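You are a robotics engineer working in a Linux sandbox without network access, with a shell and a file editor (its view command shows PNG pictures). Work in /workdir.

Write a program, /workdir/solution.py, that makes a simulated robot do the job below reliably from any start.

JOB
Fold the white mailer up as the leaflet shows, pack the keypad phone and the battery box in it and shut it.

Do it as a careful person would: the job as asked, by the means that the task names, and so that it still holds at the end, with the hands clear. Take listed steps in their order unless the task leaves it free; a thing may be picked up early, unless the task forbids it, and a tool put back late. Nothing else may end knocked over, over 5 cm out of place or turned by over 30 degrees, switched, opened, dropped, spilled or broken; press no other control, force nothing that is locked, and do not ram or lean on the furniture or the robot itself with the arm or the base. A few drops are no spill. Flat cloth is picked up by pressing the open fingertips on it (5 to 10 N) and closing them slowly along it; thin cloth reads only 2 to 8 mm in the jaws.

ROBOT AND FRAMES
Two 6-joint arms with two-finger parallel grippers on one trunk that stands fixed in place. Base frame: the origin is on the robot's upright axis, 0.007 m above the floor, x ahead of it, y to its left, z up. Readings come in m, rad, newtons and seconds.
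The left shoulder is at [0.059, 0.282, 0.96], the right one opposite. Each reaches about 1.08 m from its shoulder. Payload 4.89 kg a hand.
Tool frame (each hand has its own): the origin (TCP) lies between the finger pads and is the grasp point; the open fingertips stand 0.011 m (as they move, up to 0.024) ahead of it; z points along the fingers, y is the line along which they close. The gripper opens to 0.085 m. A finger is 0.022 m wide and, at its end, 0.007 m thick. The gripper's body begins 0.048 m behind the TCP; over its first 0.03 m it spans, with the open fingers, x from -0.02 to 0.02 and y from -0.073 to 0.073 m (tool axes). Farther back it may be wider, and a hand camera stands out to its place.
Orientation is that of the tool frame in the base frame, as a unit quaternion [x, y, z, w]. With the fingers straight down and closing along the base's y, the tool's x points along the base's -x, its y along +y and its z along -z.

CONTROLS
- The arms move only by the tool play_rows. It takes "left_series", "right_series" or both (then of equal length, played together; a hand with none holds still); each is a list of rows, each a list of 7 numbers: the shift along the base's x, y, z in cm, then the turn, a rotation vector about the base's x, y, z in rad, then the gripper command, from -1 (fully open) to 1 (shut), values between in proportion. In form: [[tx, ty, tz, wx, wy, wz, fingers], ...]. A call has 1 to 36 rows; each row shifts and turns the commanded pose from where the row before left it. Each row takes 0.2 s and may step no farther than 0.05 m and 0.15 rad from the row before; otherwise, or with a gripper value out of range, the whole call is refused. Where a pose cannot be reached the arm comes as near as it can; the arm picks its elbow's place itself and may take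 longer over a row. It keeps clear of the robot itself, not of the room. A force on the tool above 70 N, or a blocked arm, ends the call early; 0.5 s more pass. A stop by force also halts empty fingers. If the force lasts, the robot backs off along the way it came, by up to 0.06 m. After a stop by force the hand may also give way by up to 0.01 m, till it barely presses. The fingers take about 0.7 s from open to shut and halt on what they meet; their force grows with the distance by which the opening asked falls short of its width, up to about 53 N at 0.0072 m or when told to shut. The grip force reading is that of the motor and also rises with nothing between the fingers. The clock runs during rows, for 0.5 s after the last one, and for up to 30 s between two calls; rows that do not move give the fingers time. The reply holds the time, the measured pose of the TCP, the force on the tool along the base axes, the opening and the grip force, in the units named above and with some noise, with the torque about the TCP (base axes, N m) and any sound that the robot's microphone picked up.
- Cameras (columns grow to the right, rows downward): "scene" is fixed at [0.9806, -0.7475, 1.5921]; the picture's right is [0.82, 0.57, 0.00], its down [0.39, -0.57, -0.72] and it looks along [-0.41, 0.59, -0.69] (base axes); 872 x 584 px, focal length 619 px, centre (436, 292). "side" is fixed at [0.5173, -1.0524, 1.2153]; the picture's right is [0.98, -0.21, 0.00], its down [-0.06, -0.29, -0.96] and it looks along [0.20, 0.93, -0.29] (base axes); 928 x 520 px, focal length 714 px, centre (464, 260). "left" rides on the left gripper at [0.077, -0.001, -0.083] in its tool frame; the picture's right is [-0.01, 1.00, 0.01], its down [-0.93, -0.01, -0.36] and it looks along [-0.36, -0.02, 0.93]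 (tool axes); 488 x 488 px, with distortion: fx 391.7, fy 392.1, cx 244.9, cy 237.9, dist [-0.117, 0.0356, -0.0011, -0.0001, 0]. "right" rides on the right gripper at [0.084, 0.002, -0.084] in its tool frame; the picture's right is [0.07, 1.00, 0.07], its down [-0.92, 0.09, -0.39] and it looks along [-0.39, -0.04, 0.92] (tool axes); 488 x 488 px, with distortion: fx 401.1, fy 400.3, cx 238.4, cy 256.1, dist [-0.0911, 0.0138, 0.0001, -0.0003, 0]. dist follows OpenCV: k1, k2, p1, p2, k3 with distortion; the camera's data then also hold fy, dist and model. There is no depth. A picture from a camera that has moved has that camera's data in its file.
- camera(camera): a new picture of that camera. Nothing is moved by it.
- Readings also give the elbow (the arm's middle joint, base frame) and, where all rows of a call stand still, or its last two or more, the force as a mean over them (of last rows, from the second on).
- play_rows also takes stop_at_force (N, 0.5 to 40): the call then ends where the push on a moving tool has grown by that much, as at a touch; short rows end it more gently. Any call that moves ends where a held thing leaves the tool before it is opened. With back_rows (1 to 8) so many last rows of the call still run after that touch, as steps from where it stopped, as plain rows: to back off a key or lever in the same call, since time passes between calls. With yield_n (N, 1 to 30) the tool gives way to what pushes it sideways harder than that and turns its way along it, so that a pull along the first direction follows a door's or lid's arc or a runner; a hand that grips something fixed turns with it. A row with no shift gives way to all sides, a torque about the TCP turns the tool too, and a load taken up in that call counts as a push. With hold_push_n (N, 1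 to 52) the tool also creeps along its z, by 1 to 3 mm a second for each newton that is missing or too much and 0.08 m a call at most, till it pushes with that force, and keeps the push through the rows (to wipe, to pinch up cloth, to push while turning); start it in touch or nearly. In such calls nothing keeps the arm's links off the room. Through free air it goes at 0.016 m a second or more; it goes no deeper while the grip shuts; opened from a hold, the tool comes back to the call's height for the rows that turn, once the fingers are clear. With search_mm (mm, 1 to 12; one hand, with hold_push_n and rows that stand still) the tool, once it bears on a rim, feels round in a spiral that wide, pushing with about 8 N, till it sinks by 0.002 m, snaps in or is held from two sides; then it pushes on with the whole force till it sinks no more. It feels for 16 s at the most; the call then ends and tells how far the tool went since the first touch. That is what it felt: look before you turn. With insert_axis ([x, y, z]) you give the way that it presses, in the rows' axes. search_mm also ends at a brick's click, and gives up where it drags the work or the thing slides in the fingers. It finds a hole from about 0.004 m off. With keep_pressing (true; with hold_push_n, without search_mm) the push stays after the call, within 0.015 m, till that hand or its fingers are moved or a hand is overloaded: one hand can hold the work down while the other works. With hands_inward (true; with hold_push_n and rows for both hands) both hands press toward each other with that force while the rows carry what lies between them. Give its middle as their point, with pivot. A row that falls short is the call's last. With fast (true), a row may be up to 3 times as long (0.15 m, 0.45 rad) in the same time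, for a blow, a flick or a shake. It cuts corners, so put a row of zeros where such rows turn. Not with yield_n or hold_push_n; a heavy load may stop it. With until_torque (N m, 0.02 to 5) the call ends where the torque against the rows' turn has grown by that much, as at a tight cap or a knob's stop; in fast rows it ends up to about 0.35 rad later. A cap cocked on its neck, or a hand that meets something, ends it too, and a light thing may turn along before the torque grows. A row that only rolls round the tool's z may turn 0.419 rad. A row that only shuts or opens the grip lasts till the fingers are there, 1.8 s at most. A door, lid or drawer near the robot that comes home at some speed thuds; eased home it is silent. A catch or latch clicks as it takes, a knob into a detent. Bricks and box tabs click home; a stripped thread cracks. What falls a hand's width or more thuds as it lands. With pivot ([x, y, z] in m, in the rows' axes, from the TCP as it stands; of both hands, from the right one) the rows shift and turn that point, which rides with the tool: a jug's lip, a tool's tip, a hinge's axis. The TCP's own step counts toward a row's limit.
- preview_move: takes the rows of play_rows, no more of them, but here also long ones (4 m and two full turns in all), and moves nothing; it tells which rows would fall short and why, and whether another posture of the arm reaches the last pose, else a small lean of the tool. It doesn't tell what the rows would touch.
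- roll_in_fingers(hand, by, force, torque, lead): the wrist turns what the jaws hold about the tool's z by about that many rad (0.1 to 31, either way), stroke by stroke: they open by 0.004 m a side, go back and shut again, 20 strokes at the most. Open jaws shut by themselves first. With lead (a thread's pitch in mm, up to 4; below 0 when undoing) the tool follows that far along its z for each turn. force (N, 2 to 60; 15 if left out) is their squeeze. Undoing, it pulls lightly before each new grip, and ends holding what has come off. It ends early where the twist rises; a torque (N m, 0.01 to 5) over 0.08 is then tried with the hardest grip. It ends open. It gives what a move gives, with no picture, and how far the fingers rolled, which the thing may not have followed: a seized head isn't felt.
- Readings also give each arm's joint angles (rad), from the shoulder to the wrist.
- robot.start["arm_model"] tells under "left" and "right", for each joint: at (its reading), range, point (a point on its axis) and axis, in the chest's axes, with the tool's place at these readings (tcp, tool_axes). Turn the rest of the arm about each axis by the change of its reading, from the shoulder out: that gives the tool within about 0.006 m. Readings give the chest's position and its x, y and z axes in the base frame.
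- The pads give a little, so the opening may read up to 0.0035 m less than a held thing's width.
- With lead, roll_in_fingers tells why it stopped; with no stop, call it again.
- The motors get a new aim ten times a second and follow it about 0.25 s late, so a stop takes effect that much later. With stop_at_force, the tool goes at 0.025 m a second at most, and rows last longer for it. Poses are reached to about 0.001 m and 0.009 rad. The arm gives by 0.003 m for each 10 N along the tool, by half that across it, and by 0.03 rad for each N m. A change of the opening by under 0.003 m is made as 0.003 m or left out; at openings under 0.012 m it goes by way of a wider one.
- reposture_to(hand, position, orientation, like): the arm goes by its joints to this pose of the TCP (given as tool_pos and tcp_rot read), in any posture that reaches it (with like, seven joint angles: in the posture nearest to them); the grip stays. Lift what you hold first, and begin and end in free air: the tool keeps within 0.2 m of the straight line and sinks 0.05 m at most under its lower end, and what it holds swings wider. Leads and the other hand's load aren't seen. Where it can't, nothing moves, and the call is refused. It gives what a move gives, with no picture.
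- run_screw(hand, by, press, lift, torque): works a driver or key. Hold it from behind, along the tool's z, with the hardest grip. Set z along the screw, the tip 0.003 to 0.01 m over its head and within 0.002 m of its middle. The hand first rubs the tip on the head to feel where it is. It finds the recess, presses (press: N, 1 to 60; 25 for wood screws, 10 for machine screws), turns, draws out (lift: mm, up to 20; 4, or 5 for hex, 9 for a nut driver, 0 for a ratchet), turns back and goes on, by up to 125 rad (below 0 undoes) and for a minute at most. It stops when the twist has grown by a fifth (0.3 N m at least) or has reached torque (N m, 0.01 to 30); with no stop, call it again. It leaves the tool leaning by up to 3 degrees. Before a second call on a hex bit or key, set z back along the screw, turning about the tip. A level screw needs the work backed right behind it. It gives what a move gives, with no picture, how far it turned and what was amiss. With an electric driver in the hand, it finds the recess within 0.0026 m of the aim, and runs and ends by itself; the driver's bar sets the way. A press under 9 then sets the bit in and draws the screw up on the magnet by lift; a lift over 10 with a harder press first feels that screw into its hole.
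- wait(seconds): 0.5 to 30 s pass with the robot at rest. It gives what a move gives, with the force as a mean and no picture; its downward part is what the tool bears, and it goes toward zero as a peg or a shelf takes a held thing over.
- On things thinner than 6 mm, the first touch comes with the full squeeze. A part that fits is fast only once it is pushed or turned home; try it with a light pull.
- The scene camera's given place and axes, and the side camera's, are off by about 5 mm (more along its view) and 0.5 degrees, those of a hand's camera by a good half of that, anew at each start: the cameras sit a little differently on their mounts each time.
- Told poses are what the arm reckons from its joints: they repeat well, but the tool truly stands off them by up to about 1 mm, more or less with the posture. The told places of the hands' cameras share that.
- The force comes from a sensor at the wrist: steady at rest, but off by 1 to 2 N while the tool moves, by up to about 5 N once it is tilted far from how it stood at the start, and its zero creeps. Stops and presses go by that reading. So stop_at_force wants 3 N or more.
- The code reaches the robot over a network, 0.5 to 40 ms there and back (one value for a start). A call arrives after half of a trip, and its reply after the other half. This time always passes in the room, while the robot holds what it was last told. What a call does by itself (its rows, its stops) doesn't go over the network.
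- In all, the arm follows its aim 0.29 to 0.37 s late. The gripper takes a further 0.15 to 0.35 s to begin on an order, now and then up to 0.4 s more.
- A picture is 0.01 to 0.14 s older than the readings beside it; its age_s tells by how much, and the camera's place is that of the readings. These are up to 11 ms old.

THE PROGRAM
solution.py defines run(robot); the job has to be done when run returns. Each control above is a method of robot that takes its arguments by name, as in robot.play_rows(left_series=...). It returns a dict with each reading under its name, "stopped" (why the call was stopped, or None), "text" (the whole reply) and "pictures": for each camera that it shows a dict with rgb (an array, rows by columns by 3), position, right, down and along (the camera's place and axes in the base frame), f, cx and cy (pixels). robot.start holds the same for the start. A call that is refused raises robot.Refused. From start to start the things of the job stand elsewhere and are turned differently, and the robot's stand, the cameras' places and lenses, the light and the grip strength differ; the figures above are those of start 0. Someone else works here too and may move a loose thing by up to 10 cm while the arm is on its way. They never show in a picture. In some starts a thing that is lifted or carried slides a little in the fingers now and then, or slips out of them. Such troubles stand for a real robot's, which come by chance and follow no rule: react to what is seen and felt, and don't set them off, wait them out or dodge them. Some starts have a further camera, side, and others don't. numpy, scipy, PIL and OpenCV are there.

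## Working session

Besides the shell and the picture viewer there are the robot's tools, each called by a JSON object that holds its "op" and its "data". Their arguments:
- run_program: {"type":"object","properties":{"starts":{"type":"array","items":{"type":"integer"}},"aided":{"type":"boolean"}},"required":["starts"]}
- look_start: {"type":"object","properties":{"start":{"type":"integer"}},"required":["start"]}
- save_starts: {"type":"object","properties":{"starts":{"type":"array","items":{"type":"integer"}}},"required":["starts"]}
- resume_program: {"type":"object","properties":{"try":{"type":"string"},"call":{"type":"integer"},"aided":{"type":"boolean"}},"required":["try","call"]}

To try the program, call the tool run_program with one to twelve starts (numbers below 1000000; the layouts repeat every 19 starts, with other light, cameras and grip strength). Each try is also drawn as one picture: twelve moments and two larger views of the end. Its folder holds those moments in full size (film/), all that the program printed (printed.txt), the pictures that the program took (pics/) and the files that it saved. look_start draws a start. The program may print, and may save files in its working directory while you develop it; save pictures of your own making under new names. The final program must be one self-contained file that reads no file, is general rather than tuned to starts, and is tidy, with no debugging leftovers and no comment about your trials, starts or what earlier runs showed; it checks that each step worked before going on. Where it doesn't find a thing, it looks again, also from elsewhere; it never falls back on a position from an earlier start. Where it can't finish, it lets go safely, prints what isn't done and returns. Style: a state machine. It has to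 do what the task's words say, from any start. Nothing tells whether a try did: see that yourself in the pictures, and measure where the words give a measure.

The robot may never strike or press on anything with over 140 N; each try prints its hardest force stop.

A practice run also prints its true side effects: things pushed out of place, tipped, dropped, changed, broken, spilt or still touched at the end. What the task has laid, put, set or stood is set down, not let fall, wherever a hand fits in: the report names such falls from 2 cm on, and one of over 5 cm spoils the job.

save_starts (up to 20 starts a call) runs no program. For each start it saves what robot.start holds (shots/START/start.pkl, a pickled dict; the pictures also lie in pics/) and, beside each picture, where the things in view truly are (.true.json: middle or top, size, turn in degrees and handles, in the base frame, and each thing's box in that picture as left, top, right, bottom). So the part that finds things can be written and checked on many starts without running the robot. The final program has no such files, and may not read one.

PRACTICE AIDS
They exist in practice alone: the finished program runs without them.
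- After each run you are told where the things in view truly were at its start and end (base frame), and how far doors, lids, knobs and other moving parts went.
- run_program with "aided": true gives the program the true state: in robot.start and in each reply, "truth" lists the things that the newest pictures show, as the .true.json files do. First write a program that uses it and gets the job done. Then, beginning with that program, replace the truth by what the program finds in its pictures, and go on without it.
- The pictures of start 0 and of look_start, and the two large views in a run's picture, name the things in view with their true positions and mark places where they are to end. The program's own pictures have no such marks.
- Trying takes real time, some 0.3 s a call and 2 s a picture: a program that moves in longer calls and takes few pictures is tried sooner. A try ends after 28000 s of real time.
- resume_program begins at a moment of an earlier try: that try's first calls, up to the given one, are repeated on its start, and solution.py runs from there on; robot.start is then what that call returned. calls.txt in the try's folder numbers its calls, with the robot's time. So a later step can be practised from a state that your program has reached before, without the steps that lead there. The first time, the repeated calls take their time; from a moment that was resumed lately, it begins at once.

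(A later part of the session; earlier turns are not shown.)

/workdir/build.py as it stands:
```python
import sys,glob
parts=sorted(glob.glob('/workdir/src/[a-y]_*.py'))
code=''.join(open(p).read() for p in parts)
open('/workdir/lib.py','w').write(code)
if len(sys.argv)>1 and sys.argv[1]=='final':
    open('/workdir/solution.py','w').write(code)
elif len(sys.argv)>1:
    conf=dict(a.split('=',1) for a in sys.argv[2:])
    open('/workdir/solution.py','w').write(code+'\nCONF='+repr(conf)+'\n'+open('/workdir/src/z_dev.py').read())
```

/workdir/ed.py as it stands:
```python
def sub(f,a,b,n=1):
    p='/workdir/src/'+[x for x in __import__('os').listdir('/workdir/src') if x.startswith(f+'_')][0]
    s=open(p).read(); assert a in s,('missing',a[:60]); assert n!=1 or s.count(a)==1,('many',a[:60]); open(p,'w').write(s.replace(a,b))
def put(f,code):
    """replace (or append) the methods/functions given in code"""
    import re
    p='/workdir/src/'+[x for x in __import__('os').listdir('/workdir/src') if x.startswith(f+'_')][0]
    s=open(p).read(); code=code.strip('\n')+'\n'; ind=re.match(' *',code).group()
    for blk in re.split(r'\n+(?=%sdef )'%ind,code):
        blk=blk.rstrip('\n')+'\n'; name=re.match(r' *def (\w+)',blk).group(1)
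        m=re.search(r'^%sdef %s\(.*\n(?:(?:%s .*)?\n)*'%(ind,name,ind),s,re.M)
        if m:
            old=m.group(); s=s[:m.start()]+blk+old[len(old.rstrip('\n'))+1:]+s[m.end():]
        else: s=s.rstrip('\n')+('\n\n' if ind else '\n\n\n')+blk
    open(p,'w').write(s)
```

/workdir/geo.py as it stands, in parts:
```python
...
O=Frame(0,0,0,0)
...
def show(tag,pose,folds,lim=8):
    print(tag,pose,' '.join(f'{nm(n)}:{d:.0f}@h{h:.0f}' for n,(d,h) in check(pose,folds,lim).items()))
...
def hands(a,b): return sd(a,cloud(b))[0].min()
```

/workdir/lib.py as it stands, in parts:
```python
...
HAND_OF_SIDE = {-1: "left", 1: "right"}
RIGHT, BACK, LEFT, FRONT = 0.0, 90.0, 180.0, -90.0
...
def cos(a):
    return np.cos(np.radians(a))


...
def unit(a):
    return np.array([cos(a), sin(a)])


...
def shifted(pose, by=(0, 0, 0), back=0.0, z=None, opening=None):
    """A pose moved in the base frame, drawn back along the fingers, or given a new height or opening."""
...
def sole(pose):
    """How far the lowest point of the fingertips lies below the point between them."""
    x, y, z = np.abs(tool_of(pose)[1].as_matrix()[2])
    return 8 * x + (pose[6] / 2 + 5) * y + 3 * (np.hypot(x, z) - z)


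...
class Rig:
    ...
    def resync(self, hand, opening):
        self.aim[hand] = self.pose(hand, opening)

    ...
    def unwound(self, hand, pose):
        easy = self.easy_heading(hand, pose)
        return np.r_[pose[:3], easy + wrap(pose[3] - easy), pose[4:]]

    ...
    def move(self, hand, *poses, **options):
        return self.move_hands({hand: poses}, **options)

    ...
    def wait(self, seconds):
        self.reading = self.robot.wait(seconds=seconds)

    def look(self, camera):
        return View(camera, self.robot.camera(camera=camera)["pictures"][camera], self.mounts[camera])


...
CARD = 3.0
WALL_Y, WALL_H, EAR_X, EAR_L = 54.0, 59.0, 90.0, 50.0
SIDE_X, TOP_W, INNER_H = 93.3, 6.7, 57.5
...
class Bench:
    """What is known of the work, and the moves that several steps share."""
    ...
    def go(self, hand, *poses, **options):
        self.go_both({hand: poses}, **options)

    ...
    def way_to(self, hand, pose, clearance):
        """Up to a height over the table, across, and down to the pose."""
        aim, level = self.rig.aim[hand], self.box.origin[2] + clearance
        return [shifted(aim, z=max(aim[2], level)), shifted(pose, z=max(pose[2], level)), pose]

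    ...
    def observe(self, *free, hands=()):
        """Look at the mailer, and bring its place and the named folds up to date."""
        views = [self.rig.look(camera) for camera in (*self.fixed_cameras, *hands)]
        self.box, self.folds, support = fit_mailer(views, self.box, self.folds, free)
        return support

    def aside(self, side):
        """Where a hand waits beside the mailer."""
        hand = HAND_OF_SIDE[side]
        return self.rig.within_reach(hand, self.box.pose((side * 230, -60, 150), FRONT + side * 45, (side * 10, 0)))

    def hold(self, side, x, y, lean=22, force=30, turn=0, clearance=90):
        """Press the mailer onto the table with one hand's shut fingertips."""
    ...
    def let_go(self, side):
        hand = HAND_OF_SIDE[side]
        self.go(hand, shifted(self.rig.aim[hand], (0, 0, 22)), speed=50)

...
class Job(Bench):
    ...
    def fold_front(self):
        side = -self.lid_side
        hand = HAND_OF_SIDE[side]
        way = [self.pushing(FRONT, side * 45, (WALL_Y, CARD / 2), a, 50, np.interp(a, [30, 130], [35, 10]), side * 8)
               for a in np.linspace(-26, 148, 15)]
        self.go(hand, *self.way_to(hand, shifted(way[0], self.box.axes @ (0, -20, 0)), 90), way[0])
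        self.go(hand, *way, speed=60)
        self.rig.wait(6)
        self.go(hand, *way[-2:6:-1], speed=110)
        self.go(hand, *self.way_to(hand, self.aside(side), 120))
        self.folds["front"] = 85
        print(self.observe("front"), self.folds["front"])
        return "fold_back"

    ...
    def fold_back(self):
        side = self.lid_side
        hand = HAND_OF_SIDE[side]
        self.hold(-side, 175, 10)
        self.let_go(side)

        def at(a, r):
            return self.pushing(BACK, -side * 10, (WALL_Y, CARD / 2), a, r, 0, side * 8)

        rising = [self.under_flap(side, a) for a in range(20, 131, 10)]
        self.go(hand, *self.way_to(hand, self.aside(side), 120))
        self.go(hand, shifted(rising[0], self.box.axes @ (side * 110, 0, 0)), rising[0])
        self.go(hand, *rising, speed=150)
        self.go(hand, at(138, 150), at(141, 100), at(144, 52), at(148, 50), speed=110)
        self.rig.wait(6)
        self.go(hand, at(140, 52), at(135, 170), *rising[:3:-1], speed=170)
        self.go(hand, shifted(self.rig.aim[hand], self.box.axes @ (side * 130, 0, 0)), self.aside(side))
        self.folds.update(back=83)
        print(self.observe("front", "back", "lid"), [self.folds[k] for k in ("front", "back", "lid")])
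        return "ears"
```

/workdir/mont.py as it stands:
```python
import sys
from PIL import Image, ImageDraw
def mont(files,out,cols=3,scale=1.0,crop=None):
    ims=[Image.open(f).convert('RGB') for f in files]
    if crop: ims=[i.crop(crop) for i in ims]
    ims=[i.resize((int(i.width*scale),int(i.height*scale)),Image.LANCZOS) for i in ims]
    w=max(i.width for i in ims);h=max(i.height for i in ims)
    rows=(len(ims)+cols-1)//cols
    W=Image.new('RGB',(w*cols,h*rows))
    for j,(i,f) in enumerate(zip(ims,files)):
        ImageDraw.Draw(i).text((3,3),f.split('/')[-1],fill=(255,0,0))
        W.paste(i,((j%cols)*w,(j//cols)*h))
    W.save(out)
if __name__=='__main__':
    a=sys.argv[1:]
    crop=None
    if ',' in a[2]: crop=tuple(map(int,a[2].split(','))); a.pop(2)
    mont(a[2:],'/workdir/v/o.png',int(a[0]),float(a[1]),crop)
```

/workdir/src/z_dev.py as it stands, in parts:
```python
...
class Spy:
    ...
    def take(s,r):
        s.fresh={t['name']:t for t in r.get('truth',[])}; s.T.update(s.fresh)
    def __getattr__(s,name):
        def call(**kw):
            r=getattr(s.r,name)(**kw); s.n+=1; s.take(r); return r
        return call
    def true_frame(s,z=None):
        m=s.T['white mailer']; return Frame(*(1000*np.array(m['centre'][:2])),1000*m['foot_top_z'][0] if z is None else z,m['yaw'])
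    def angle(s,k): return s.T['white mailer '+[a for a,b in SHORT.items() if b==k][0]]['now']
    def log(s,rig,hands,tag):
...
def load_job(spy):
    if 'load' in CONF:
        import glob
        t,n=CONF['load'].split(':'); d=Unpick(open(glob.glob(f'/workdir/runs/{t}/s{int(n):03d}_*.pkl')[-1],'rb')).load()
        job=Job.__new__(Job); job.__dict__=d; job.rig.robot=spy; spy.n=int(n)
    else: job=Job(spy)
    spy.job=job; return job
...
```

```bash
cd /workdir && cat > /tmp/e.py <<'E'
from ed import *
sub('g','''shifted(way[0], self.box.axes @ (0, -20, 0)), 90), way[0])''','''shifted(way[0], self.box.axes @ (0, -32, 0)), 90))''',2)
sub('g','''        return "ears"''','''        self.side = -side
        return "fold_ears"''')
put('g','''
    def fold_ears(self):
        side = self.side
        hand = HAND_OF_SIDE[side]
        self.hold(-side, 45, -5)
        self.let_go(side)
        self.go(hand, *self.way_to(hand, self.aside(side), 100))
        print(self.observe("front", "back"))
        for wall in ("back", "front"):
            way = [self.behind_ear(wall, side, a) for a in range(-15, 166, 15)]
            self.go(hand, *self.way_to(hand, shifted(way[0], self.box.axes @ (side * 40, 0, 3)), 75))
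            self.go(hand, *way, speed=70)
            self.rig.wait(4)
            self.go(hand, *way[-2:4:-1], speed=100)
            self.go(hand, shifted(way[5], self.box.axes @ (side * 60, 0, 30)))
            self.folds[wall + " ear", side] = 90
        self.go(hand, self.aside(side))
        if self.folds["front ear", -side] < 45:
            self.side = -side
            return "fold_ears"
        return "roll_side"
''')
put('f','''
    def behind_ear(self, wall, side, angle):
        """The pose in which the shut fingertips touch the foot of an ear that is folded to an angle."""
        if wall == "front":
            end, radius = -1, 36
            lean = np.interp(angle, [0, 60, 110, 160], [10, 25, 25, 15]), np.interp(angle, [0, 160], [-14, 8])
        else:
            end, radius = 1, np.interp(angle, [20, 90], [42, 36])
            lean = np.interp(angle, [20, 110, 160], [42, 28, 15]), np.interp(angle, [0, 90, 160], [0, -10, -16])
        normal = unit(angle - 90)
        x, y = (EAR_X, -WALL_Y) + radius * unit(angle) + (4.5 + np.abs(normal) @ (5, 8)) * normal
        pose = self.box.pose((side * x, -end * y, CARD + 3), FRONT, (side * lean[0], lean[1]))
        return shifted(pose, (0, 0, sole(pose)))
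''')
sub('z','''r=getattr(s.r,name)(**kw); s.n+=1; s.take(r); return r''','''r=getattr(s.r,name)(**kw); s.n+=1; s.take(r)
            if name=='camera' and getattr(s.job,'box',None):
                j=s.job; c=kw['camera']
                pickle.dump(dict(camera=c,picture=r['pictures'][c],mount=j.rig.mounts[c].copy(),truth=dict(s.T),box=(*j.box.origin,j.box.yaw),folds=dict(j.folds),state=j.state,aim=dict(j.rig.aim)),open(f'v{s.n:03d}_{c}.pk','wb'))
            return r''')
E
PYTHONPATH=. python3 /tmp/e.py; python3 build.py dev load=025_start15:58 until=roll_side
```

```text
(no output)
```

{"op": "resume_program", "data": {"try": "025_start15", "call": 58, "aided": true}}

```text
start 15: the program ran to its end; ended at 232 s after 52 calls; force stops 1, the hardest at 95 N; side effects: mailer is still touched; mailer left front ear is still touched; picture: runs/026_start15/film.png
truly, at the start (base frame, m): white mailer middle [0.719, 0.017, 0.75], turned 120.0 degrees; keypad phone middle [0.768, -0.261, 0.757], turned 57.0 degrees; white mailer inside top [0.715, 0.015, 0.751], turned 120.0 degrees; battery box middle [0.491, 0.265, 0.757], turned -75.0 degrees; white mailer right inner wall middle [0.625, 0.18, 0.75], turned to 0.0 degrees (shut 90.0, open 0.0); white mailer right wall top middle [0.641, 0.152, 0.75], turned to 0.0 degrees (shut 90.0, open 0.0); white mailer right outer wall middle [0.658, 0.124, 0.75], turned to -0.0 degrees (shut 90.0, open 0.0); white mailer right front ear middle [0.734, 0.157, 0.75], turned to -0.0 degrees (shut 90.0, open 0.0); white mailer right back ear middle [0.591, 0.075, 0.75], turned to 0.0 degrees (shut 90.0, open 0.0); white mailer tuck flap middle [0.507, -0.104, 0.75], turned to -0.0 degrees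 (shut 90.0, open 0.0); white mailer left lid wing middle [0.626, -0.155, 0.75], turned to 0.0 degrees (shut 90.0, open 0.0); white mailer lid middle [0.575, -0.065, 0.75], turned to -0.0 degrees (shut 90.0, open 0.0); white mailer right lid wing middle [0.523, 0.025, 0.75], turned to 0.0 degrees (shut 90.0, open 0.0); white mailer left back ear middle [0.704, -0.122, 0.75], turned to 0.0 degrees (shut 90.0, open 0.0); white mailer back wall middle [0.646, -0.024, 0.75], turned to -0.0 degrees (shut 90.0, open 0.0); white mailer front wall middle [0.791, 0.058, 0.75], turned to 0.0 degrees (shut 90.0, open 0.0)
truly, at the end (base frame, m): white mailer middle [0.5, -0.114, 0.75], turned -63.0 degrees; keypad phone middle [0.768, -0.261, 0.757], turned 57.0 degrees; white mailer inside top [0.504, -0.112, 0.751], turned -63.0 degrees; battery box middle [0.491, 0.265, 0.757], turned -75.0 degrees; white mailer left front ear middle [0.431, -0.05, 0.78], turned to 93.6 degrees (shut 90.0, open 0.0); white mailer left outer wall middle [0.444, -0.005, 0.75], turned to 0.5 degrees (shut 90.0, open 0.0); white mailer left wall top middle [0.429, 0.025, 0.751], turned to 0.1 degrees (shut 90.0, open 0.0); white mailer right front ear middle [0.511, -0.207, 0.78], turned to 94.5 degrees (shut 90.0, open 0.0); white mailer front wall middle [0.45, -0.14, 0.779], turned to 85.1 degrees (shut 90.0, open 0.0); white mailer right back ear middle [0.581, -0.173, 0.786], turned to 92.4 degrees (shut 90.0, open 0.0); white mailer left back ear middle [0.498, -0.01, 0.786], turned to 80.9 degrees (shut 90.0, open 0.0); white mailer back wall middle [0.56, -0.084, 0.777], turned to 64.1 degrees (shut 90.0, open 0.0); white mailer left inner wall middle [0.415, 0.053, 0.751], turned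 to -0.1 degrees (shut 90.0, open 0.0); white mailer right outer wall middle [0.556, -0.224, 0.75], turned to 0.6 degrees (shut 90.0, open 0.0); white mailer right wall top middle [0.571, -0.253, 0.751], turned to -0.4 degrees (shut 90.0, open 0.0); white mailer lid middle [0.592, -0.067, 0.85], turned to 0.0 degrees (shut 90.0, open 0.0)
truly, parts that move: white mailer right inner wall turns from 90 (shut) to 0 (open) degrees: 0 at the start, 0 to 0.5 on the way, 0.4 at the end; white mailer right wall top turns from 90 (shut) to 0 (open) degrees: 0 at the start, -0.5 to 0 on the way, -0.4 at the end; white mailer right outer wall turns from 90 (shut) to 0 (open) degrees: -0 at the start, -0 to 2.7 on the way, 0.6 at the end; white mailer right front ear turns from 90 (shut) to 0 (open) degrees: -0 at the start, -23.9 to 161.5 on the way, 94.5 at the end; white mailer right back ear turns from 90 (shut) to 0 (open) degrees: 0 at the start, -20 to 159.9 on the way, 92.4 at the end; white mailer tuck flap turns from 90 (shut) to 0 (open) degrees: -0 at the start, -0 to 0.5 on the way, 0.5 at the end; white mailer left lid wing turns from 90 (shut) to 0 (open) degrees: 0 at the start, 0 to 0.2 on the way, 0.1 at the end; white mailer lid turns from 90 (shut) to 0 (open) degrees: -0 at the start, -0 to 7 on the way, 0 at the end
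```

```bash
cd /workdir && ./lg
```

```text
/workdir/runs/026_start15 s065_fold_back s078_fold_ears s096_fold_ears
begin 15:35:49
== fold_front
#59 t110 fold_front lF(0,-1,29) R(45,-134,-32) e(0,0,0) F(-2,0,1) box(0,1,2 -0/0) F=1 B=29 rfe=-1 lo=1
#60 t114 fold_front lF(-3,1,29) R(45,-23,31) e(0,-2,3) F(-1,-12,10) box(1,1,2 1/0) F=143 lfe=-16 rfe=-16
#61 t121 wait lF(-3,2,29) rF(-1,-8,6) F=145 lfe=-24 rfe=-24
#62 t123 fold_front lF(-3,1,30) R(45,-87,38) e(0,1,1) F(-2,1,3) F=85 lfe=-10 rfe=-10
#63 t126 fold_front lF(-4,1,30) R(230,-60,150) e(0,0,0) F(-1,0,0)
0.7872340425531915 83.87381373171633
== fold_back
#66 t129 hold lF(-3,1,30) R(175,10,40) e(0,0,0) F(-1,1,1) box(0,0,2 0/0)
#67 t131 hold lF(-2,2,28) R(175,11,3) e(0,1,13) F(-5,-7,36)
#68 t132 hold lF(-2,1,28) R(175,11,3) e(1,3,13) F(-2,-2,33)
#69 t133 let_go L(-42,18,12) e(-1,-1,0) F(-1,-1,0) rF(-2,-3,33)
#70 t136 fold_back L(-230,-60,150) e(0,0,0) F(0,-1,0) rF(-2,-2,33)
#71 t139 fold_back L(-63,229,66) e(-1,0,-1) F(-4,-2,1) rF(-4,-1,34) box(0,0,5 0/2) B=30 ro=2
#72 t144 fold_back L(-21,-60,152) e(-1,0,0) F(-1,0,1) rF(-2,-2,33) box(0,0,2 0/0) B=126 L=7 rbe=-1 ro=0
#73 t147 fold_back L(11,19,39) e(1,-3,10) F(-2,-9,21) rF(-2,-1,32) B=142 L=2 lbe=-10 rbe=-10
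#74 t153 wait lF(0,0,8) rF(-2,-2,33) B=145 lbe=-20 rbe=-20
#75 t157 fold_back L(-62,153,163) e(0,-1,1) F(-3,-3,1) rF(-2,-3,34) B=84 lbe=-8 rbe=-8
#76 t160 fold_back L(-230,-61,150) e(0,-1,0) F(-1,-1,0) rF(-2,-2,33)
0.5166889185580774 [np.float64(83.61409474762169), np.float64(83.70019841617625), np.float64(1.7858089751169186)]
== fold_ears
#79 t163 hold L(-45,-5,40) e(0,0,0) F(-2,-1,1) rF(-3,-2,33) box(0,1,2 0/0) lo=0
#80 t166 hold L(-45,-5,3) e(0,0,13) F(-9,-3,29) rF(-2,-1,32)
#81 t166 hold L(-45,-5,3) e(2,0,13) F(-3,-4,27) rF(-2,-2,32)
#82 t168 let_go lF(-4,-4,28) R(173,8,12) e(-1,0,0) F(-1,1,0)
#83 t170 fold_ears lF(-3,-2,28) R(230,-60,150) e(0,0,0) F(-1,0,0)
0.5554072096128171
#86 t173 fold_ears lF(-3,-2,28) R(167,78,13) e(0,0,1) F(-2,1,1)
#87 t177 fold_ears lF(-2,-2,28) R(58,32,10) e(0,0,0) F(-1,0,2) B=80 rbe=160
#88 t182 wait lF(-3,-2,28)
#89 t184 fold_ears lF(-2,-2,28) R(120,27,10) e(0,0,0) F(-2,1,1) rbe=92
#90 t185 fold_ears lF(-3,-2,28) R(180,27,41) e(0,0,1) F(-2,1,0)
#91 t188 fold_ears lF(-2,-2,28) R(161,-76,12) e(-1,1,0) F(-2,0,2)
#92 t192 fold_ears lF(-3,-2,28) R(59,-31,8) e(0,1,0) F(0,1,0) F=81 rfe=162
#93 t197 wait lF(-2,-2,28)
#94 t199 fold_ears lF(-2,-1,28) R(119,-30,8) e(-1,0,0) F(-1,1,0) rfe=94
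#95 t200 fold_ears lF(-2,-2,28) R(179,-30,38) e(-1,0,-1) F(-1,1,0)
#96 t202 fold_ears lF(-3,-2,28) R(230,-60,150) e(0,0,0) F(-1,0,0)
== fold_ears
#97 t205 hold lF(-2,-2,28) R(45,-5,39) e(0,0,0) F(-1,0,0)
#98 t207 hold lF(0,-1,26) R(51,1,14) e(6,6,24) F(-4,0,62) F=87 B=79 rfe=90 rbe=88
#99 t208 hold lF(0,-1,26) R(51,1,14) e(6,6,23) F(-3,-2,62)
#100 t209 let_go L(-47,-6,13) e(0,-1,1) F(-1,-1,0) rF(-2,-3,62)
#101 t212 fold_ears L(-230,-61,151) e(0,-1,1) F(-1,0,0) rF(-2,1,50) box(0,-5,2 -1/0) F=93 B=67 L=0 rfe=91 rbe=84
0.3946308724832215
#104 t215 fold_ears L(-167,77,13) e(0,0,0) F(-3,-2,1) rF(-2,2,49) box(-1,0,2 -0/0)
#105 t218 fold_ears L(-59,31,9) e(0,-1,0) F(-2,-2,-1) rF(5,2,45) box(4,2,2 -2/0) B=58 lbe=143 rbe=85
#106 t223 wait rF(3,4,43) box(3,3,2 -2/0) rfe=92
#107 t225 fold_ears L(-121,27,10) e(0,0,0) F(-3,-2,1) rF(3,3,46) B=63 lbe=81
#108 t226 fold_ears L(-181,26,40) e(0,-1,1) F(-3,-2,0) rF(3,3,46)
#109 t228 fold_ears L(-161,-77,12) e(0,0,0) F(-1,-1,0) rF(2,3,46)
#110 t232 fold_ears L(-76,-18,10) e(0,0,0) F(-1,-1,1) rF(-2,-1,4) box(23,3,2 -3/0) F=85 B=64 lfe=94 rfe=94 rbe=92 ro=1 stops so far: 1, the hardest at 95 N stopped in row 15 (right hand): the force on the tool passed its limit at 95 N (the readings are from after the stop); the commanded pose is now the measured on
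go_both:725 < go:721 < fold_ears:958 < advance:825 < run:1044 Trouble('a hand did not get through: stopped in row 15 (right hand): the force on the tool passed its limit at 95 N (the readings are from after the stop); the commanded pose is now the measured one')
real 185 15:38:54
```

```bash
cd /workdir && tail -n 4 runs/026_start15/calls.txt | cut -c1-600; tail -n 2 runs/020_start15/calls.txt | cut -c1-600; ls runs/026_start15/film; python3 mont.py 2 1.6 60,60,360,360 runs/026_start15/film/1[01]*
```

```text
107 225.1 s play_rows
108 226.2 s play_rows
109 228.3 s play_rows
110 231.8 s play_rows
58 107.0 s play_rows
59 110.8 s play_rows
00_77s.png
01_89s.png
02_101s.png
03_106s.png
04_121s.png
05_133s.png
06_153s.png
07_170s.png
08_181s.png
09_192s.png
10_212s.png
11_232s.png
```

View /workdir/v/o.png

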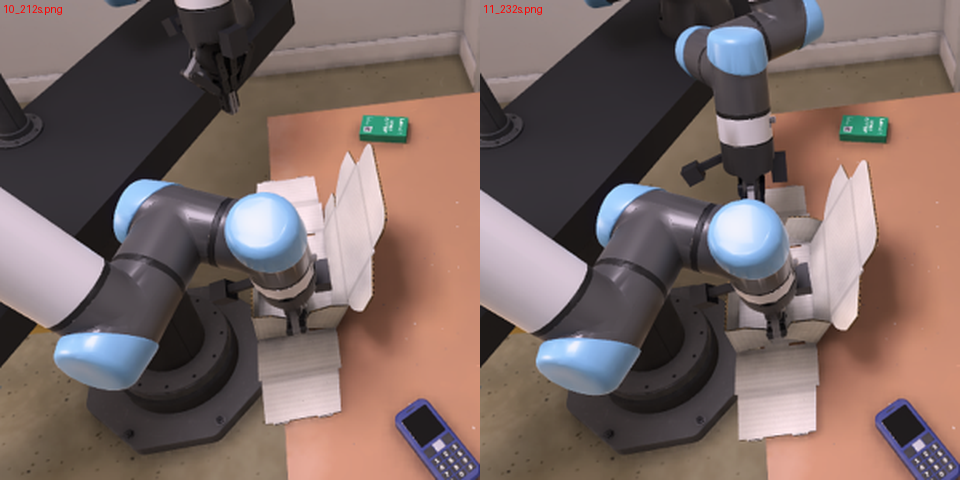

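```bash
cd /workdir; cat > /tmp/e.py <<'E'
from ed import *
sub('g','self.hold(-side, 45, -5)','self.hold(-side, 38, -6, turn=90)')
put('f','''
    def behind_side(self, side, angle):
        """Shut fingertips against the far end of a side's panels, which rise to 90 degrees and then bend over."""
        lean = np.interp(angle, [15, 50, 110, 170], [0, 22, 15, 3]), np.interp(angle, [30, 80], [-40, 0])
        if angle <= 90:
            point = (SIDE_X, CARD / 2) + 111 * unit(angle)
        else:
            point = (SIDE_X, CARD / 2 + WALL_H) + np.interp(angle, [90, 170], [52, 48]) * unit(angle)
        x, z = point + np.interp(angle, [0, 60, 90, 135, 170], [18, 13, 10, 5, 2]) * unit(angle - 90)
        y = np.interp(angle, [14, 35, 90], [-48, -38, 0])
        return self.box.pose((side * x, y, z), FRONT, (side * lean[0], lean[1]))

    def astride_side(self, side, angle, slack):
        """One finger outside a side's outer wall, the other on its inner wall, which hangs in by an angle."""
        lean = np.interp(angle, [-10, 10, 60, 85], [3, 8, 8, 0])
        radius = np.interp(angle, [0, 90], [42, 34])
        inner = (SIDE_X - TOP_W, CARD / 2 + WALL_H) - radius * unit(angle) + CARD / 2 * unit(angle + 90)
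        opening = (SIDE_X + CARD / 2 + slack - inner[0]) / cos(lean)
        x, z = inner + opening / 2 * unit(-lean)
        return self.box.pose((side * x, 0, z), FRONT, (side * lean, 0), opening)
''')
E
PYTHONPATH=. python3 /tmp/e.py; python3 build.py dev load=026_start15:96 until=roll_side; cat > t1.py <<'E'
from geo import *
b=Bench.__new__(Bench); b.box=O
base={'front':85,'back':84,**{(w+' ear',s):92 for w in('front','back') for s in(-1,1)},('outer',-1):90,('top',-1):90,('inner',-1):90}
hold=O.pose((-38,-6,6),FRONT-90,(-22,0)); show('hold',hold,base,15)
for a in (0,10,20,30,45,60,75,90,110,130,150,170):
    p=b.behind_side(1,a); show(a,p,{**base,('outer',1):min(a,90),('top',1):max(a-90,0)})
print(hands(p,hold))
for a in (-10,10,30,50,70,80,90):
    p=b.astride_side(1,a,0); show(a,p,{**base,('outer',1):90,('top',1):90,('inner',1):a})
E
python3 t1.py
```

```text
hold [ -38.   -6.    6. -180.  -22.    0.    0.] floor:-1@h-0 front:5@h68 lid:6@h88 front ear-:7@h68 back ear-:7@h68 outer-:10@h71 top-:5@h69 inner-:3@h70 wing-:6@h86
0 [204.3 -48.  -16.5 -90.    0.  -40.    0. ] inner+:-2@h15
10 [205.6 -48.    3.9 -90.    0.  -40.    0. ] inner+:-4@h13
20 [203.2 -45.1  24.1 -90.    3.1 -40.    0. ] inner+:-7@h14
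30 [197.2 -40.4  43.6 -90.    9.4 -40.    0. ] inner+:-7@h17
45 [181.9 -31.1  69.9 -90.   18.9 -28.    0. ] inner+:-6@h16
60 [160.1 -20.7  91.1 -90.   20.8 -16.    0. ] inner+:-3@h12
75 [133.1 -10.4 105.7 -90.   19.1  -4.    0. ] inner+:-2@h6
90 [103.3   0.  112.5 -90.   17.3   0.    0. ] inner+:-1@h6
110 [ 83.2   0.  111.1 -90.   15.    0.    0. ] inner+:0@h6
130 [ 65.4   0.  102.4 -90.   11.    0.    0. ] inner+:1@h-2
150 [ 52.7   0.   88.2 -90.    7.    0.    0. ] inner+:0@h-2
170 [ 46.4   0.   70.8 -90.    3.    0.    0. ] inner+:0@h-2
29.431026327066533
-10 [ 70.1   0.   68.  -90.    3.    0.   49.4] outer+:5@h-7 top+:5@h-6 inner+:-1@h-1
10 [ 70.3   0.   51.4 -90.    8.    0.   49.4] front ear+:5@h-1 back ear+:5@h-1 outer+:0@h0 top+:1@h12 inner+:0@h-1
30 [ 73.3   0.   39.1 -90.    8.    0.   43.4] front ear+:5@h-2 back ear+:5@h-1 outer+:0@h-0 top+:3@h24 inner+:0@h-1
50 [ 78.1   0.   30.3 -90.    8.    0.   33.8] front ear+:5@h-1 back ear+:5@h-1 outer+:0@h0 top+:4@h32 inner+:0@h-0
70 [ 83.9   0.   26.5 -90.    4.8   0.   21.9] front ear+:5@h-1 back ear+:5@h0 outer+:0@h1 top+:3@h35 inner+:0@h0
80 [ 86.9   0.   26.2 -90.    1.6   0.   15.7] front ear+:5@h-1 back ear+:5@h0 outer+:0@h0 top+:1@h34 inner+:0@h-0
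90 [ 89.9   0.   26.5 -90.    0.    0.    9.7] front ear+:2@h21 back ear+:2@h20 outer+:-0@h2 top+:-0@h34 inner+:0@h33
```

{"op": "resume_program", "data": {"try": "026_start15", "call": 96, "aided": true}}

```text
start 15: the program ran to its end; ended at 242 s after 18 calls; force stops 0; side effects: mailer is still touched; picture: runs/027_start15/film.png
truly, at the start (base frame, m): white mailer middle [0.719, 0.017, 0.75], turned 120.0 degrees; keypad phone middle [0.768, -0.261, 0.757], turned 57.0 degrees; white mailer inside top [0.715, 0.015, 0.751], turned 120.0 degrees; battery box middle [0.491, 0.265, 0.757], turned -75.0 degrees; white mailer right inner wall middle [0.625, 0.18, 0.75], turned to 0.0 degrees (shut 90.0, open 0.0); white mailer right wall top middle [0.641, 0.152, 0.75], turned to 0.0 degrees (shut 90.0, open 0.0); white mailer right outer wall middle [0.658, 0.124, 0.75], turned to -0.0 degrees (shut 90.0, open 0.0); white mailer right front ear middle [0.734, 0.157, 0.75], turned to -0.0 degrees (shut 90.0, open 0.0); white mailer right back ear middle [0.591, 0.075, 0.75], turned to 0.0 degrees (shut 90.0, open 0.0); white mailer tuck flap middle [0.507, -0.104, 0.75], turned to -0.0 degrees (shut 90.0, open 0.0); white mailer left lid wing middle [0.626, -0.155, 0.75], turned to 0.0 degrees (shut 90.0, open 0.0); white mailer lid middle [0.575, -0.065, 0.75], turned to -0.0 degrees (shut 90.0, open 0.0); white mailer right lid wing middle [0.523, 0.025, 0.75], turned to 0.0 degrees (shut 90.0, open 0.0); white mailer left back ear middle [0.704, -0.122, 0.75], turned to 0.0 degrees (shut 90.0, open 0.0); white mailer back wall middle [0.646, -0.024, 0.75], turned to -0.0 degrees (shut 90.0, open 0.0); white mailer front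 wall middle [0.791, 0.058, 0.75], turned to 0.0 degrees (shut 90.0, open 0.0)
truly, at the end (base frame, m): white mailer middle [0.491, -0.093, 0.75], turned -59.0 degrees; keypad phone middle [0.768, -0.261, 0.757], turned 57.0 degrees; white mailer inside top [0.494, -0.091, 0.751], turned -59.0 degrees; battery box middle [0.491, 0.265, 0.757], turned -75.0 degrees; white mailer right front ear middle [0.506, -0.187, 0.782], turned to 94.4 degrees (shut 90.0, open 0.0); white mailer right back ear middle [0.569, -0.15, 0.783], turned to 92.4 degrees (shut 90.0, open 0.0); white mailer front wall middle [0.44, -0.123, 0.779], turned to 80.1 degrees (shut 90.0, open 0.0); white mailer back wall middle [0.543, -0.062, 0.779], turned to 77.4 degrees (shut 90.0, open 0.0); white mailer right outer wall middle [0.554, -0.198, 0.75], turned to 0.0 degrees (shut 90.0, open 0.0); white mailer right wall top middle [0.571, -0.227, 0.75], turned to -0.4 degrees (shut 90.0, open 0.0); white mailer lid middle [0.557, -0.053, 0.859], turned to 1.2 degrees (shut 90.0, open 0.0); white mailer right lid wing middle [0.611, -0.142, 0.86], turned to 0.2 degrees (shut 90.0, open 0.0); white mailer left front ear middle [0.415, -0.036, 0.782], turned to 93.7 degrees (shut 90.0, open 0.0); white mailer left back ear middle [0.477, 0.002, 0.783], turned to 91.8 degrees (shut 90.0, open 0.0); white mailer right inner wall middle [0.588, -0.254, 0.75], turned to 0.4 degrees (shut 90.0, open 0.0); white mailer left outer wall middle [0.428, 0.012, 0.75], turned to 0.1 degrees (shut 90.0, open 0.0)
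truly, parts that move: white mailer right inner wall turns from 90 (shut) to 0 (open) degrees: 0 at the start, 0 to 0.5 on the way, 0.4 at the end; white mailer right wall top turns from 90 (shut) to 0 (open) degrees: 0 at the start, -0.5 to 0 on the way, -0.4 at the end; white mailer right outer wall turns from 90 (shut) to 0 (open) degrees: -0 at the start, -0 to 1.9 on the way, 0 at the end; white mailer right front ear turns from 90 (shut) to 0 (open) degrees: -0 at the start, -23.9 to 161.5 on the way, 94.4 at the end; white mailer right back ear turns from 90 (shut) to 0 (open) degrees: 0 at the start, -20 to 159.9 on the way, 92.4 at the end; white mailer tuck flap turns from 90 (shut) to 0 (open) degrees: -0 at the start, -0 to 0.5 on the way, 0.5 at the end; white mailer left lid wing turns from 90 (shut) to 0 (open) degrees: 0 at the start, 0 to 0.2 on the way, 0.1 at the end; white mailer lid turns from 90 (shut) to 0 (open) degrees: -0 at the start, -0 to 7 on the way, 1.2 at the end
```

```bash
cd /workdir && ./lg
```

```text
/workdir/runs/027_start15 s114_roll_side
begin 15:42:33
== fold_ears
#97 t205 hold lF(-2,-2,28) R(38,-5,41) e(0,1,0) F(-1,0,0) box(0,1,2 0/0) F=81 B=80 L=1 lfe=-10 rfe=94 lbe=-8 rbe=92
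#98 t207 hold lF(-1,0,26) R(38,-5,7) e(0,1,15) F(-5,-9,42)
#99 t208 hold lF(-1,-1,27) R(38,-5,7) e(1,3,15) F(-5,0,41)
#100 t209 let_go L(-47,-6,13) e(0,-1,0) F(-1,-1,0) rF(-5,0,42)
#101 t212 fold_ears L(-230,-61,151) e(0,-1,1) F(-1,-1,0) rF(-5,0,41)
0.4021304926764314
#104 t215 fold_ears L(-168,77,13) e(-1,-1,0) F(-3,-2,1) rF(-5,0,42) box(0,0,2 0/0)
#105 t218 fold_ears L(-59,31,10) e(0,-1,1) F(-2,-2,-1) rF(-5,0,42) B=78 lbe=158
#106 t223 wait rF(-5,0,41)
#107 t225 fold_ears L(-120,26,11) e(0,-1,1) F(-3,-2,1) rF(-5,0,42) lbe=92
#108 t226 fold_ears L(-180,27,40) e(0,0,0) F(-2,-1,1) rF(-2,-1,41)
#109 t228 fold_ears L(-161,-76,12) e(0,0,1) F(-1,0,0) rF(-3,0,41)
#110 t232 fold_ears L(-59,-31,9) e(0,0,1) F(-1,-1,0) rF(-3,0,41) F=80 lfe=162
#111 t236 wait rF(-3,0,41)
#112 t239 fold_ears L(-118,-29,9) e(1,0,1) F(-2,-1,0) rF(-2,0,42) lfe=94
#113 t240 fold_ears L(-179,-29,39) e(0,0,0) F(-2,-1,0) rF(-2,0,41)
#114 t242 fold_ears L(-230,-60,151) e(0,0,1) F(0,0,0) rF(-2,0,41)
real 61 15:43:34
```

```bash
cd /workdir && cat > exp.py <<'E'
def experiment(spy):
    j=load_job(spy); side=j.side; hand=HAND_OF_SIDE[side]; rig=j.rig
    way=[j.behind_side(side,a) for a in range(-2,91,10)]
    j.go(hand,*j.way_to(hand,shifted(way[0],j.box.axes@(0,-35,0)),75))
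    j.go(hand,*way[:5],speed=100)
    j.go(hand,*way[5:],speed=100)
    for aa in ((100,110,120,130),(140,150,160,170)): j.go(hand,*[j.behind_side(side,a) for a in aa],speed=60)
    j.go(hand,j.astride_side(side,-10,6),speed=25,still=2)
    for a,s in ((10,4),(30,0),(50,0),(65,0),(75,0),(83,0),(90,0)):
        j.go(hand,j.astride_side(side,a,s),speed=25,still=2)
    rig.look(hand); rig.look('side')
    j.go(hand,shifted(rig.aim[hand],opening=30),still=3)
    j.go(hand,shifted(rig.aim[hand],(0,0,60)),j.aside(side)); rig.look('scene')
E
python3 build.py dev load=027_start15:114 exp=exp.py
```

```text
(no output)
```

{"op": "resume_program", "data": {"try": "027_start15", "call": 114, "aided": true}}

```text
start 15: the program ran to its end; ended at 264 s after 11 calls; force stops 0; side effects: mailer is still touched; mailer left side is still touched; mailer left inner is still touched; picture: runs/028_start15/film.png
truly, at the start (base frame, m): white mailer middle [0.719, 0.017, 0.75], turned 120.0 degrees; keypad phone middle [0.768, -0.261, 0.757], turned 57.0 degrees; white mailer inside top [0.715, 0.015, 0.751], turned 120.0 degrees; battery box middle [0.491, 0.265, 0.757], turned -75.0 degrees; white mailer right inner wall middle [0.625, 0.18, 0.75], turned to 0.0 degrees (shut 90.0, open 0.0); white mailer right wall top middle [0.641, 0.152, 0.75], turned to 0.0 degrees (shut 90.0, open 0.0); white mailer right outer wall middle [0.658, 0.124, 0.75], turned to -0.0 degrees (shut 90.0, open 0.0); white mailer right front ear middle [0.734, 0.157, 0.75], turned to -0.0 degrees (shut 90.0, open 0.0); white mailer right back ear middle [0.591, 0.075, 0.75], turned to 0.0 degrees (shut 90.0, open 0.0); white mailer tuck flap middle [0.507, -0.104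, 0.75], turned to -0.0 degrees (shut 90.0, open 0.0); white mailer left lid wing middle [0.626, -0.155, 0.75], turned to 0.0 degrees (shut 90.0, open 0.0); white mailer lid middle [0.575, -0.065, 0.75], turned to -0.0 degrees (shut 90.0, open 0.0); white mailer right lid wing middle [0.523, 0.025, 0.75], turned to 0.0 degrees (shut 90.0, open 0.0); white mailer left back ear middle [0.704, -0.122, 0.75], turned to 0.0 degrees (shut 90.0, open 0.0); white mailer back wall middle [0.646, -0.024, 0.75], turned to -0.0 degrees (shut 90.0, open 0.0); white mailer front wall middle [0.791, 0.058, 0.75], turned to 0.0 degrees (shut 90.0, open 0.0)
truly, at the end (base frame, m): white mailer middle [0.491, -0.093, 0.75], turned -59.0 degrees; keypad phone middle [0.768, -0.261, 0.757], turned 57.0 degrees; white mailer inside top [0.495, -0.091, 0.751], turned -59.0 degrees; battery box middle [0.491, 0.265, 0.757], turned -75.0 degrees; white mailer left wall top middle [0.445, -0.015, 0.811], turned to 63.5 degrees (shut 90.0, open 0.0); white mailer left inner wall middle [0.451, -0.025, 0.784], turned to 99.8 degrees (shut 90.0, open 0.0); white mailer left outer wall middle [0.443, -0.012, 0.78], turned to 89.0 degrees (shut 90.0, open 0.0); white mailer left front ear middle [0.415, -0.034, 0.782], turned to 89.3 degrees (shut 90.0, open 0.0); white mailer left back ear middle [0.476, 0.003, 0.782], turned to 89.3 degrees (shut 90.0, open 0.0); white mailer right front ear middle [0.506, -0.187, 0.782], turned to 94.4 degrees (shut 90.0, open 0.0); white mailer right back ear middle [0.568, -0.151, 0.782], turned to 92.4 degrees (shut 90.0, open 0.0); white mailer front wall middle [0.441, -0.123, 0.779], turned to 80.2 degrees (shut 90.0, open 0.0); white mailer back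 wall middle [0.542, -0.062, 0.779], turned to 79.1 degrees (shut 90.0, open 0.0); white mailer right outer wall middle [0.554, -0.199, 0.75], turned to 0.0 degrees (shut 90.0, open 0.0); white mailer left lid wing middle [0.502, 0.034, 0.86], turned to 0.1 degrees (shut 90.0, open 0.0); white mailer right wall top middle [0.571, -0.227, 0.75], turned to -0.4 degrees (shut 90.0, open 0.0)
truly, parts that move: white mailer right inner wall turns from 90 (shut) to 0 (open) degrees: 0 at the start, 0 to 0.4 on the way, 0.4 at the end; white mailer right wall top turns from 90 (shut) to 0 (open) degrees: 0 at the start, -0.4 to 0 on the way, -0.4 at the end; white mailer right outer wall turns from 90 (shut) to 0 (open) degrees: -0 at the start, -0 to -0 on the way, 0 at the end; white mailer right front ear turns from 90 (shut) to 0 (open) degrees: -0 at the start, -0 to 94.4 on the way, 94.4 at the end; white mailer right back ear turns from 90 (shut) to 0 (open) degrees: 0 at the start, 0 to 92.4 on the way, 92.4 at the end; white mailer tuck flap turns from 90 (shut) to 0 (open) degrees: -0 at the start, -0 to -0 on the way, -0 at the end; white mailer left lid wing turns from 90 (shut) to 0 (open) degrees: 0 at the start, 0 to 0.2 on the way, 0.1 at the end; white mailer lid turns from 90 (shut) to 0 (open) degrees: -0 at the start, -0 to 1.3 on the way, 1.2 at the end
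```

```bash
cd /workdir && ./lg; ls runs/028*/pics
```

```text
/workdir/runs/028_start15
begin 15:45:21
#115 t244 experiment L(-203,-83,-20) e(0,0,0) F(-2,-2,-2) rF(-3,0,42) box(0,0,2 0/0) F=80 B=77 L=1 lfe=94 rfe=94 rbe=92
#116 t247 experiment L(-190,-36,59) e(0,0,1) F(-4,-2,-2) rF(-2,0,41) lo=35 lt=8 li=7
#117 t250 experiment L(-107,-1,112) e(0,0,0) F(-1,-1,0) rF(-2,0,41) lbe=92 lo=82 lt=7 li=6
#118 t252 experiment L(-66,1,103) e(0,1,1) F(-2,0,2) rF(-3,1,41) lfe=104 lbe=101 lo=93 lt=20 li=14
#119 t253 experiment L(-46,0,72) e(0,0,1) F(0,-1,2) rF(-3,0,41) lfe=101 lbe=100 lo=92 lt=64
#120 t256 experiment L(-73,0,68) e(0,0,1) F(0,0,1) w56 rF(-2,0,41) lfe=94 lbe=92 lo=84 lt=78 li=10
#121 t257 experiment L(-71,0,53) e(1,0,2) F(0,-1,4) w53 rF(-3,1,41) B=78 lbe=94 lo=86 lt=73 li=30
#122 t259 experiment L(-73,0,40) e(0,0,1) F(-1,-1,3) w44 rF(-2,1,41) lo=89 lt=71 li=49
#123 t261 experiment L(-77,0,32) e(1,0,2) F(0,-1,3) w34 rF(-3,0,41) B=79 lbe=95 lo=90 lt=67 li=71
#124 t262 experiment L(-82,0,29) e(0,0,2) F(0,-1,5) w24 rF(-2,0,41) lbe=93 lt=64 li=92
#125 t264 experiment L(-85,0,27) e(0,0,0) F(0,0,1) w20 rF(-2,1,4) lfe=89 lbe=89 lo=89 li=100 stopped in row 3 (left hand): the held thing left the tool; the commanded pose is now the measured one
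go_both:725 < go:721 < experiment:10 < run:1059 Trouble('a hand did not get through: stopped in row 3 (left hand): the held thing left the tool; the commanded pose is now the measured one')
real 36 15:45:57ls: cannot access 'runs/028*/pics': No such file or directory
```

```bash
cd /workdir; cat > exp.py <<'E'
def experiment(spy):
    j=load_job(spy); side=j.side; hand=HAND_OF_SIDE[side]; rig=j.rig; spy.n=125
    rig.reading=spy.start; rig.resync('left',20); rig.resync('right',0)
    for a,s in ((80,0),(85,0),(90,0),(90,-3)):
        rig.move(hand,j.astride_side(side,a,s),speed=25,still=2); print(rig.reading['left_grasp_force'])
    rig.look(hand); rig.look('side')
    rig.move(hand,shifted(rig.aim[hand],(0,0,-4)),still=2)
    rig.move(hand,shifted(rig.aim[hand],opening=30),still=3)
    j.go(hand,shifted(rig.aim[hand],(0,0,60)),j.aside(side)); rig.look('scene')
E
python3 build.py dev load=027_start15:114 exp=exp.py
```

```text
(no output)
```

{"op": "resume_program", "data": {"try": "028_start15", "call": 125, "aided": true}}

```text
start 15: the program ran to its end; ended at 276 s after 10 calls; force stops 0; side effects: mailer is still touched; picture: runs/029_start15/film.png
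truly, at the start (base frame, m): white mailer middle [0.719, 0.017, 0.75], turned 120.0 degrees; keypad phone middle [0.768, -0.261, 0.757], turned 57.0 degrees; white mailer inside top [0.715, 0.015, 0.751], turned 120.0 degrees; battery box middle [0.491, 0.265, 0.757], turned -75.0 degrees; white mailer right inner wall middle [0.625, 0.18, 0.75], turned to 0.0 degrees (shut 90.0, open 0.0); white mailer right wall top middle [0.641, 0.152, 0.75], turned to 0.0 degrees (shut 90.0, open 0.0); white mailer right outer wall middle [0.658, 0.124, 0.75], turned to -0.0 degrees (shut 90.0, open 0.0); white mailer right front ear middle [0.734, 0.157, 0.75], turned to -0.0 degrees (shut 90.0, open 0.0); white mailer right back ear middle [0.591, 0.075, 0.75], turned to 0.0 degrees (shut 90.0, open 0.0); white mailer tuck flap middle [0.507, -0.104, 0.75], turned to -0.0 degrees (shut 90.0, open 0.0); white mailer left lid wing middle [0.626, -0.155, 0.75], turned to 0.0 degrees (shut 90.0, open 0.0); white mailer lid middle [0.575, -0.065, 0.75], turned to -0.0 degrees (shut 90.0, open 0.0); white mailer right lid wing middle [0.523, 0.025, 0.75], turned to 0.0 degrees (shut 90.0, open 0.0); white mailer left back ear middle [0.704, -0.122, 0.75], turned to 0.0 degrees (shut 90.0, open 0.0); white mailer back wall middle [0.646, -0.024, 0.75], turned to -0.0 degrees (shut 90.0, open 0.0); white mailer front wall middle [0.791, 0.058, 0.75], turned to 0.0 degrees (shut 90.0, open 0.0)
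truly, at the end (base frame, m): white mailer middle [0.491, -0.093, 0.75], turned -59.0 degrees; keypad phone middle [0.768, -0.261, 0.757], turned 57.0 degrees; white mailer inside top [0.495, -0.091, 0.751], turned -59.0 degrees; battery box middle [0.491, 0.265, 0.757], turned -75.0 degrees; white mailer right front ear middle [0.506, -0.186, 0.781], turned to 94.3 degrees (shut 90.0, open 0.0); white mailer right back ear middle [0.567, -0.151, 0.782], turned to 92.3 degrees (shut 90.0, open 0.0); white mailer front wall middle [0.441, -0.123, 0.779], turned to 81.0 degrees (shut 90.0, open 0.0); white mailer back wall middle [0.542, -0.063, 0.779], turned to 81.0 degrees (shut 90.0, open 0.0); white mailer right outer wall middle [0.554, -0.198, 0.75], turned to 0.1 degrees (shut 90.0, open 0.0); white mailer right wall top middle [0.571, -0.226, 0.75], turned to -0.4 degrees (shut 90.0, open 0.0); white mailer lid middle [0.552, -0.056, 0.86], turned to 1.2 degrees (shut 90.0, open 0.0); white mailer right lid wing middle [0.605, -0.145, 0.861], turned to 0.2 degrees (shut 90.0, open 0.0); white mailer left front ear middle [0.415, -0.032, 0.781], turned to 87.6 degrees (shut 90.0, open 0.0); white mailer left back ear middle [0.475, 0.003, 0.782], turned to 87.6 degrees (shut 90.0, open 0.0); white mailer right inner wall middle [0.588, -0.254, 0.75], turned to 0.4 degrees (shut 90.0, open 0.0); white mailer left inner wall middle [0.438, -0.004, 0.813], turned to 68.0 degrees (shut 90.0, open 0.0)
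truly, parts that move: white mailer right inner wall turns from 90 (shut) to 0 (open) degrees: 0 at the start, 0 to 0.4 on the way, 0.4 at the end; white mailer right wall top turns from 90 (shut) to 0 (open) degrees: 0 at the start, -0.4 to 0 on the way, -0.4 at the end; white mailer right outer wall turns from 90 (shut) to 0 (open) degrees: -0 at the start, -0 to 0.1 on the way, 0.1 at the end; white mailer right front ear turns from 90 (shut) to 0 (open) degrees: -0 at the start, -0 to 94.4 on the way, 94.3 at the end; white mailer right back ear turns from 90 (shut) to 0 (open) degrees: 0 at the start, 0 to 92.4 on the way, 92.3 at the end; white mailer tuck flap turns from 90 (shut) to 0 (open) degrees: -0 at the start, -0 to -0 on the way, -0 at the end; white mailer left lid wing turns from 90 (shut) to 0 (open) degrees: 0 at the start, 0 to 0.1 on the way, 0.1 at the end; white mailer lid turns from 90 (shut) to 0 (open) degrees: -0 at the start, -0 to 1.2 on the way, 1.2 at the end
```

```bash
cd /workdir && ./lg; ls runs/029*/pics
```

```text
/workdir/runs/029_start15
begin 15:47:19
#126 t265 experiment L(-86,0,27) e(1,0,1) F(0,-1,2) w16 rF(-1,1,4) box(1,1,2 0/0) F=80 B=80 L=1 lfe=89 rfe=94 lbe=89 rbe=92 lo=89 lt=63 li=105
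4.1
#127 t266 experiment L(-88,0,26) e(1,0,0) F(1,-1,2) w14 rF(-2,2,4) li=110
5.9
#128 t267 experiment L(-89,1,26) e(1,1,0) F(0,-1,0) w10 rF(-2,1,5) box(0,0,2 0/0) B=80 lbe=90 lo=90 lt=62 li=116
6.0
#129 t269 experiment L(-88,0,26) e(0,0,0) F(-2,1,0) w9 rF(0,1,4) box(2,1,2 0/0) F=81 lfe=90 li=118
19.2
#132 t270 experiment L(-88,0,26) e(0,0,4) F(-5,0,10) w9 rF(0,2,4) B=81
#133 t274 experiment L(-89,0,22) e(0,0,0) F(1,-1,-1) w30 rF(-1,1,4) box(1,1,2 0/0) lfe=89 lbe=89 lo=89 lt=59 li=104
#134 t276 experiment L(-230,-60,150) e(0,0,0) F(0,-1,0) rF(-1,1,4) box(0,0,2 0/0) lfe=88 lbe=88 li=68
real 22 15:47:41
172_left.json
172_left.png
173_side.json
173_side.png
177_scene.json
177_scene.png
```

```bash
cd /workdir && cat > exp.py <<'E'
def experiment(spy):
    j=load_job(spy); side=j.side; hand=HAND_OF_SIDE[side]; rig=j.rig; spy.n=129
    rig.reading=spy.start; rig.aim['left']=rig.unwound(hand,j.astride_side(side,90,-3)); rig.resync('right',0)
    for k in range(5):
        rig.move(hand,shifted(rig.aim[hand],(0,0,-4)),still=1); print(rig.reading['left_grasp_force'])
    rig.move(hand,shifted(rig.aim[hand],(0,0,12)),still=1)
    rig.move(hand,shifted(rig.aim[hand],opening=30),still=3)
    j.go(hand,shifted(rig.aim[hand],(0,0,60)),j.aside(side)); rig.look('scene')
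E
python3 build.py dev load=027_start15:114 exp=exp.py
```

```text
(no output)
```

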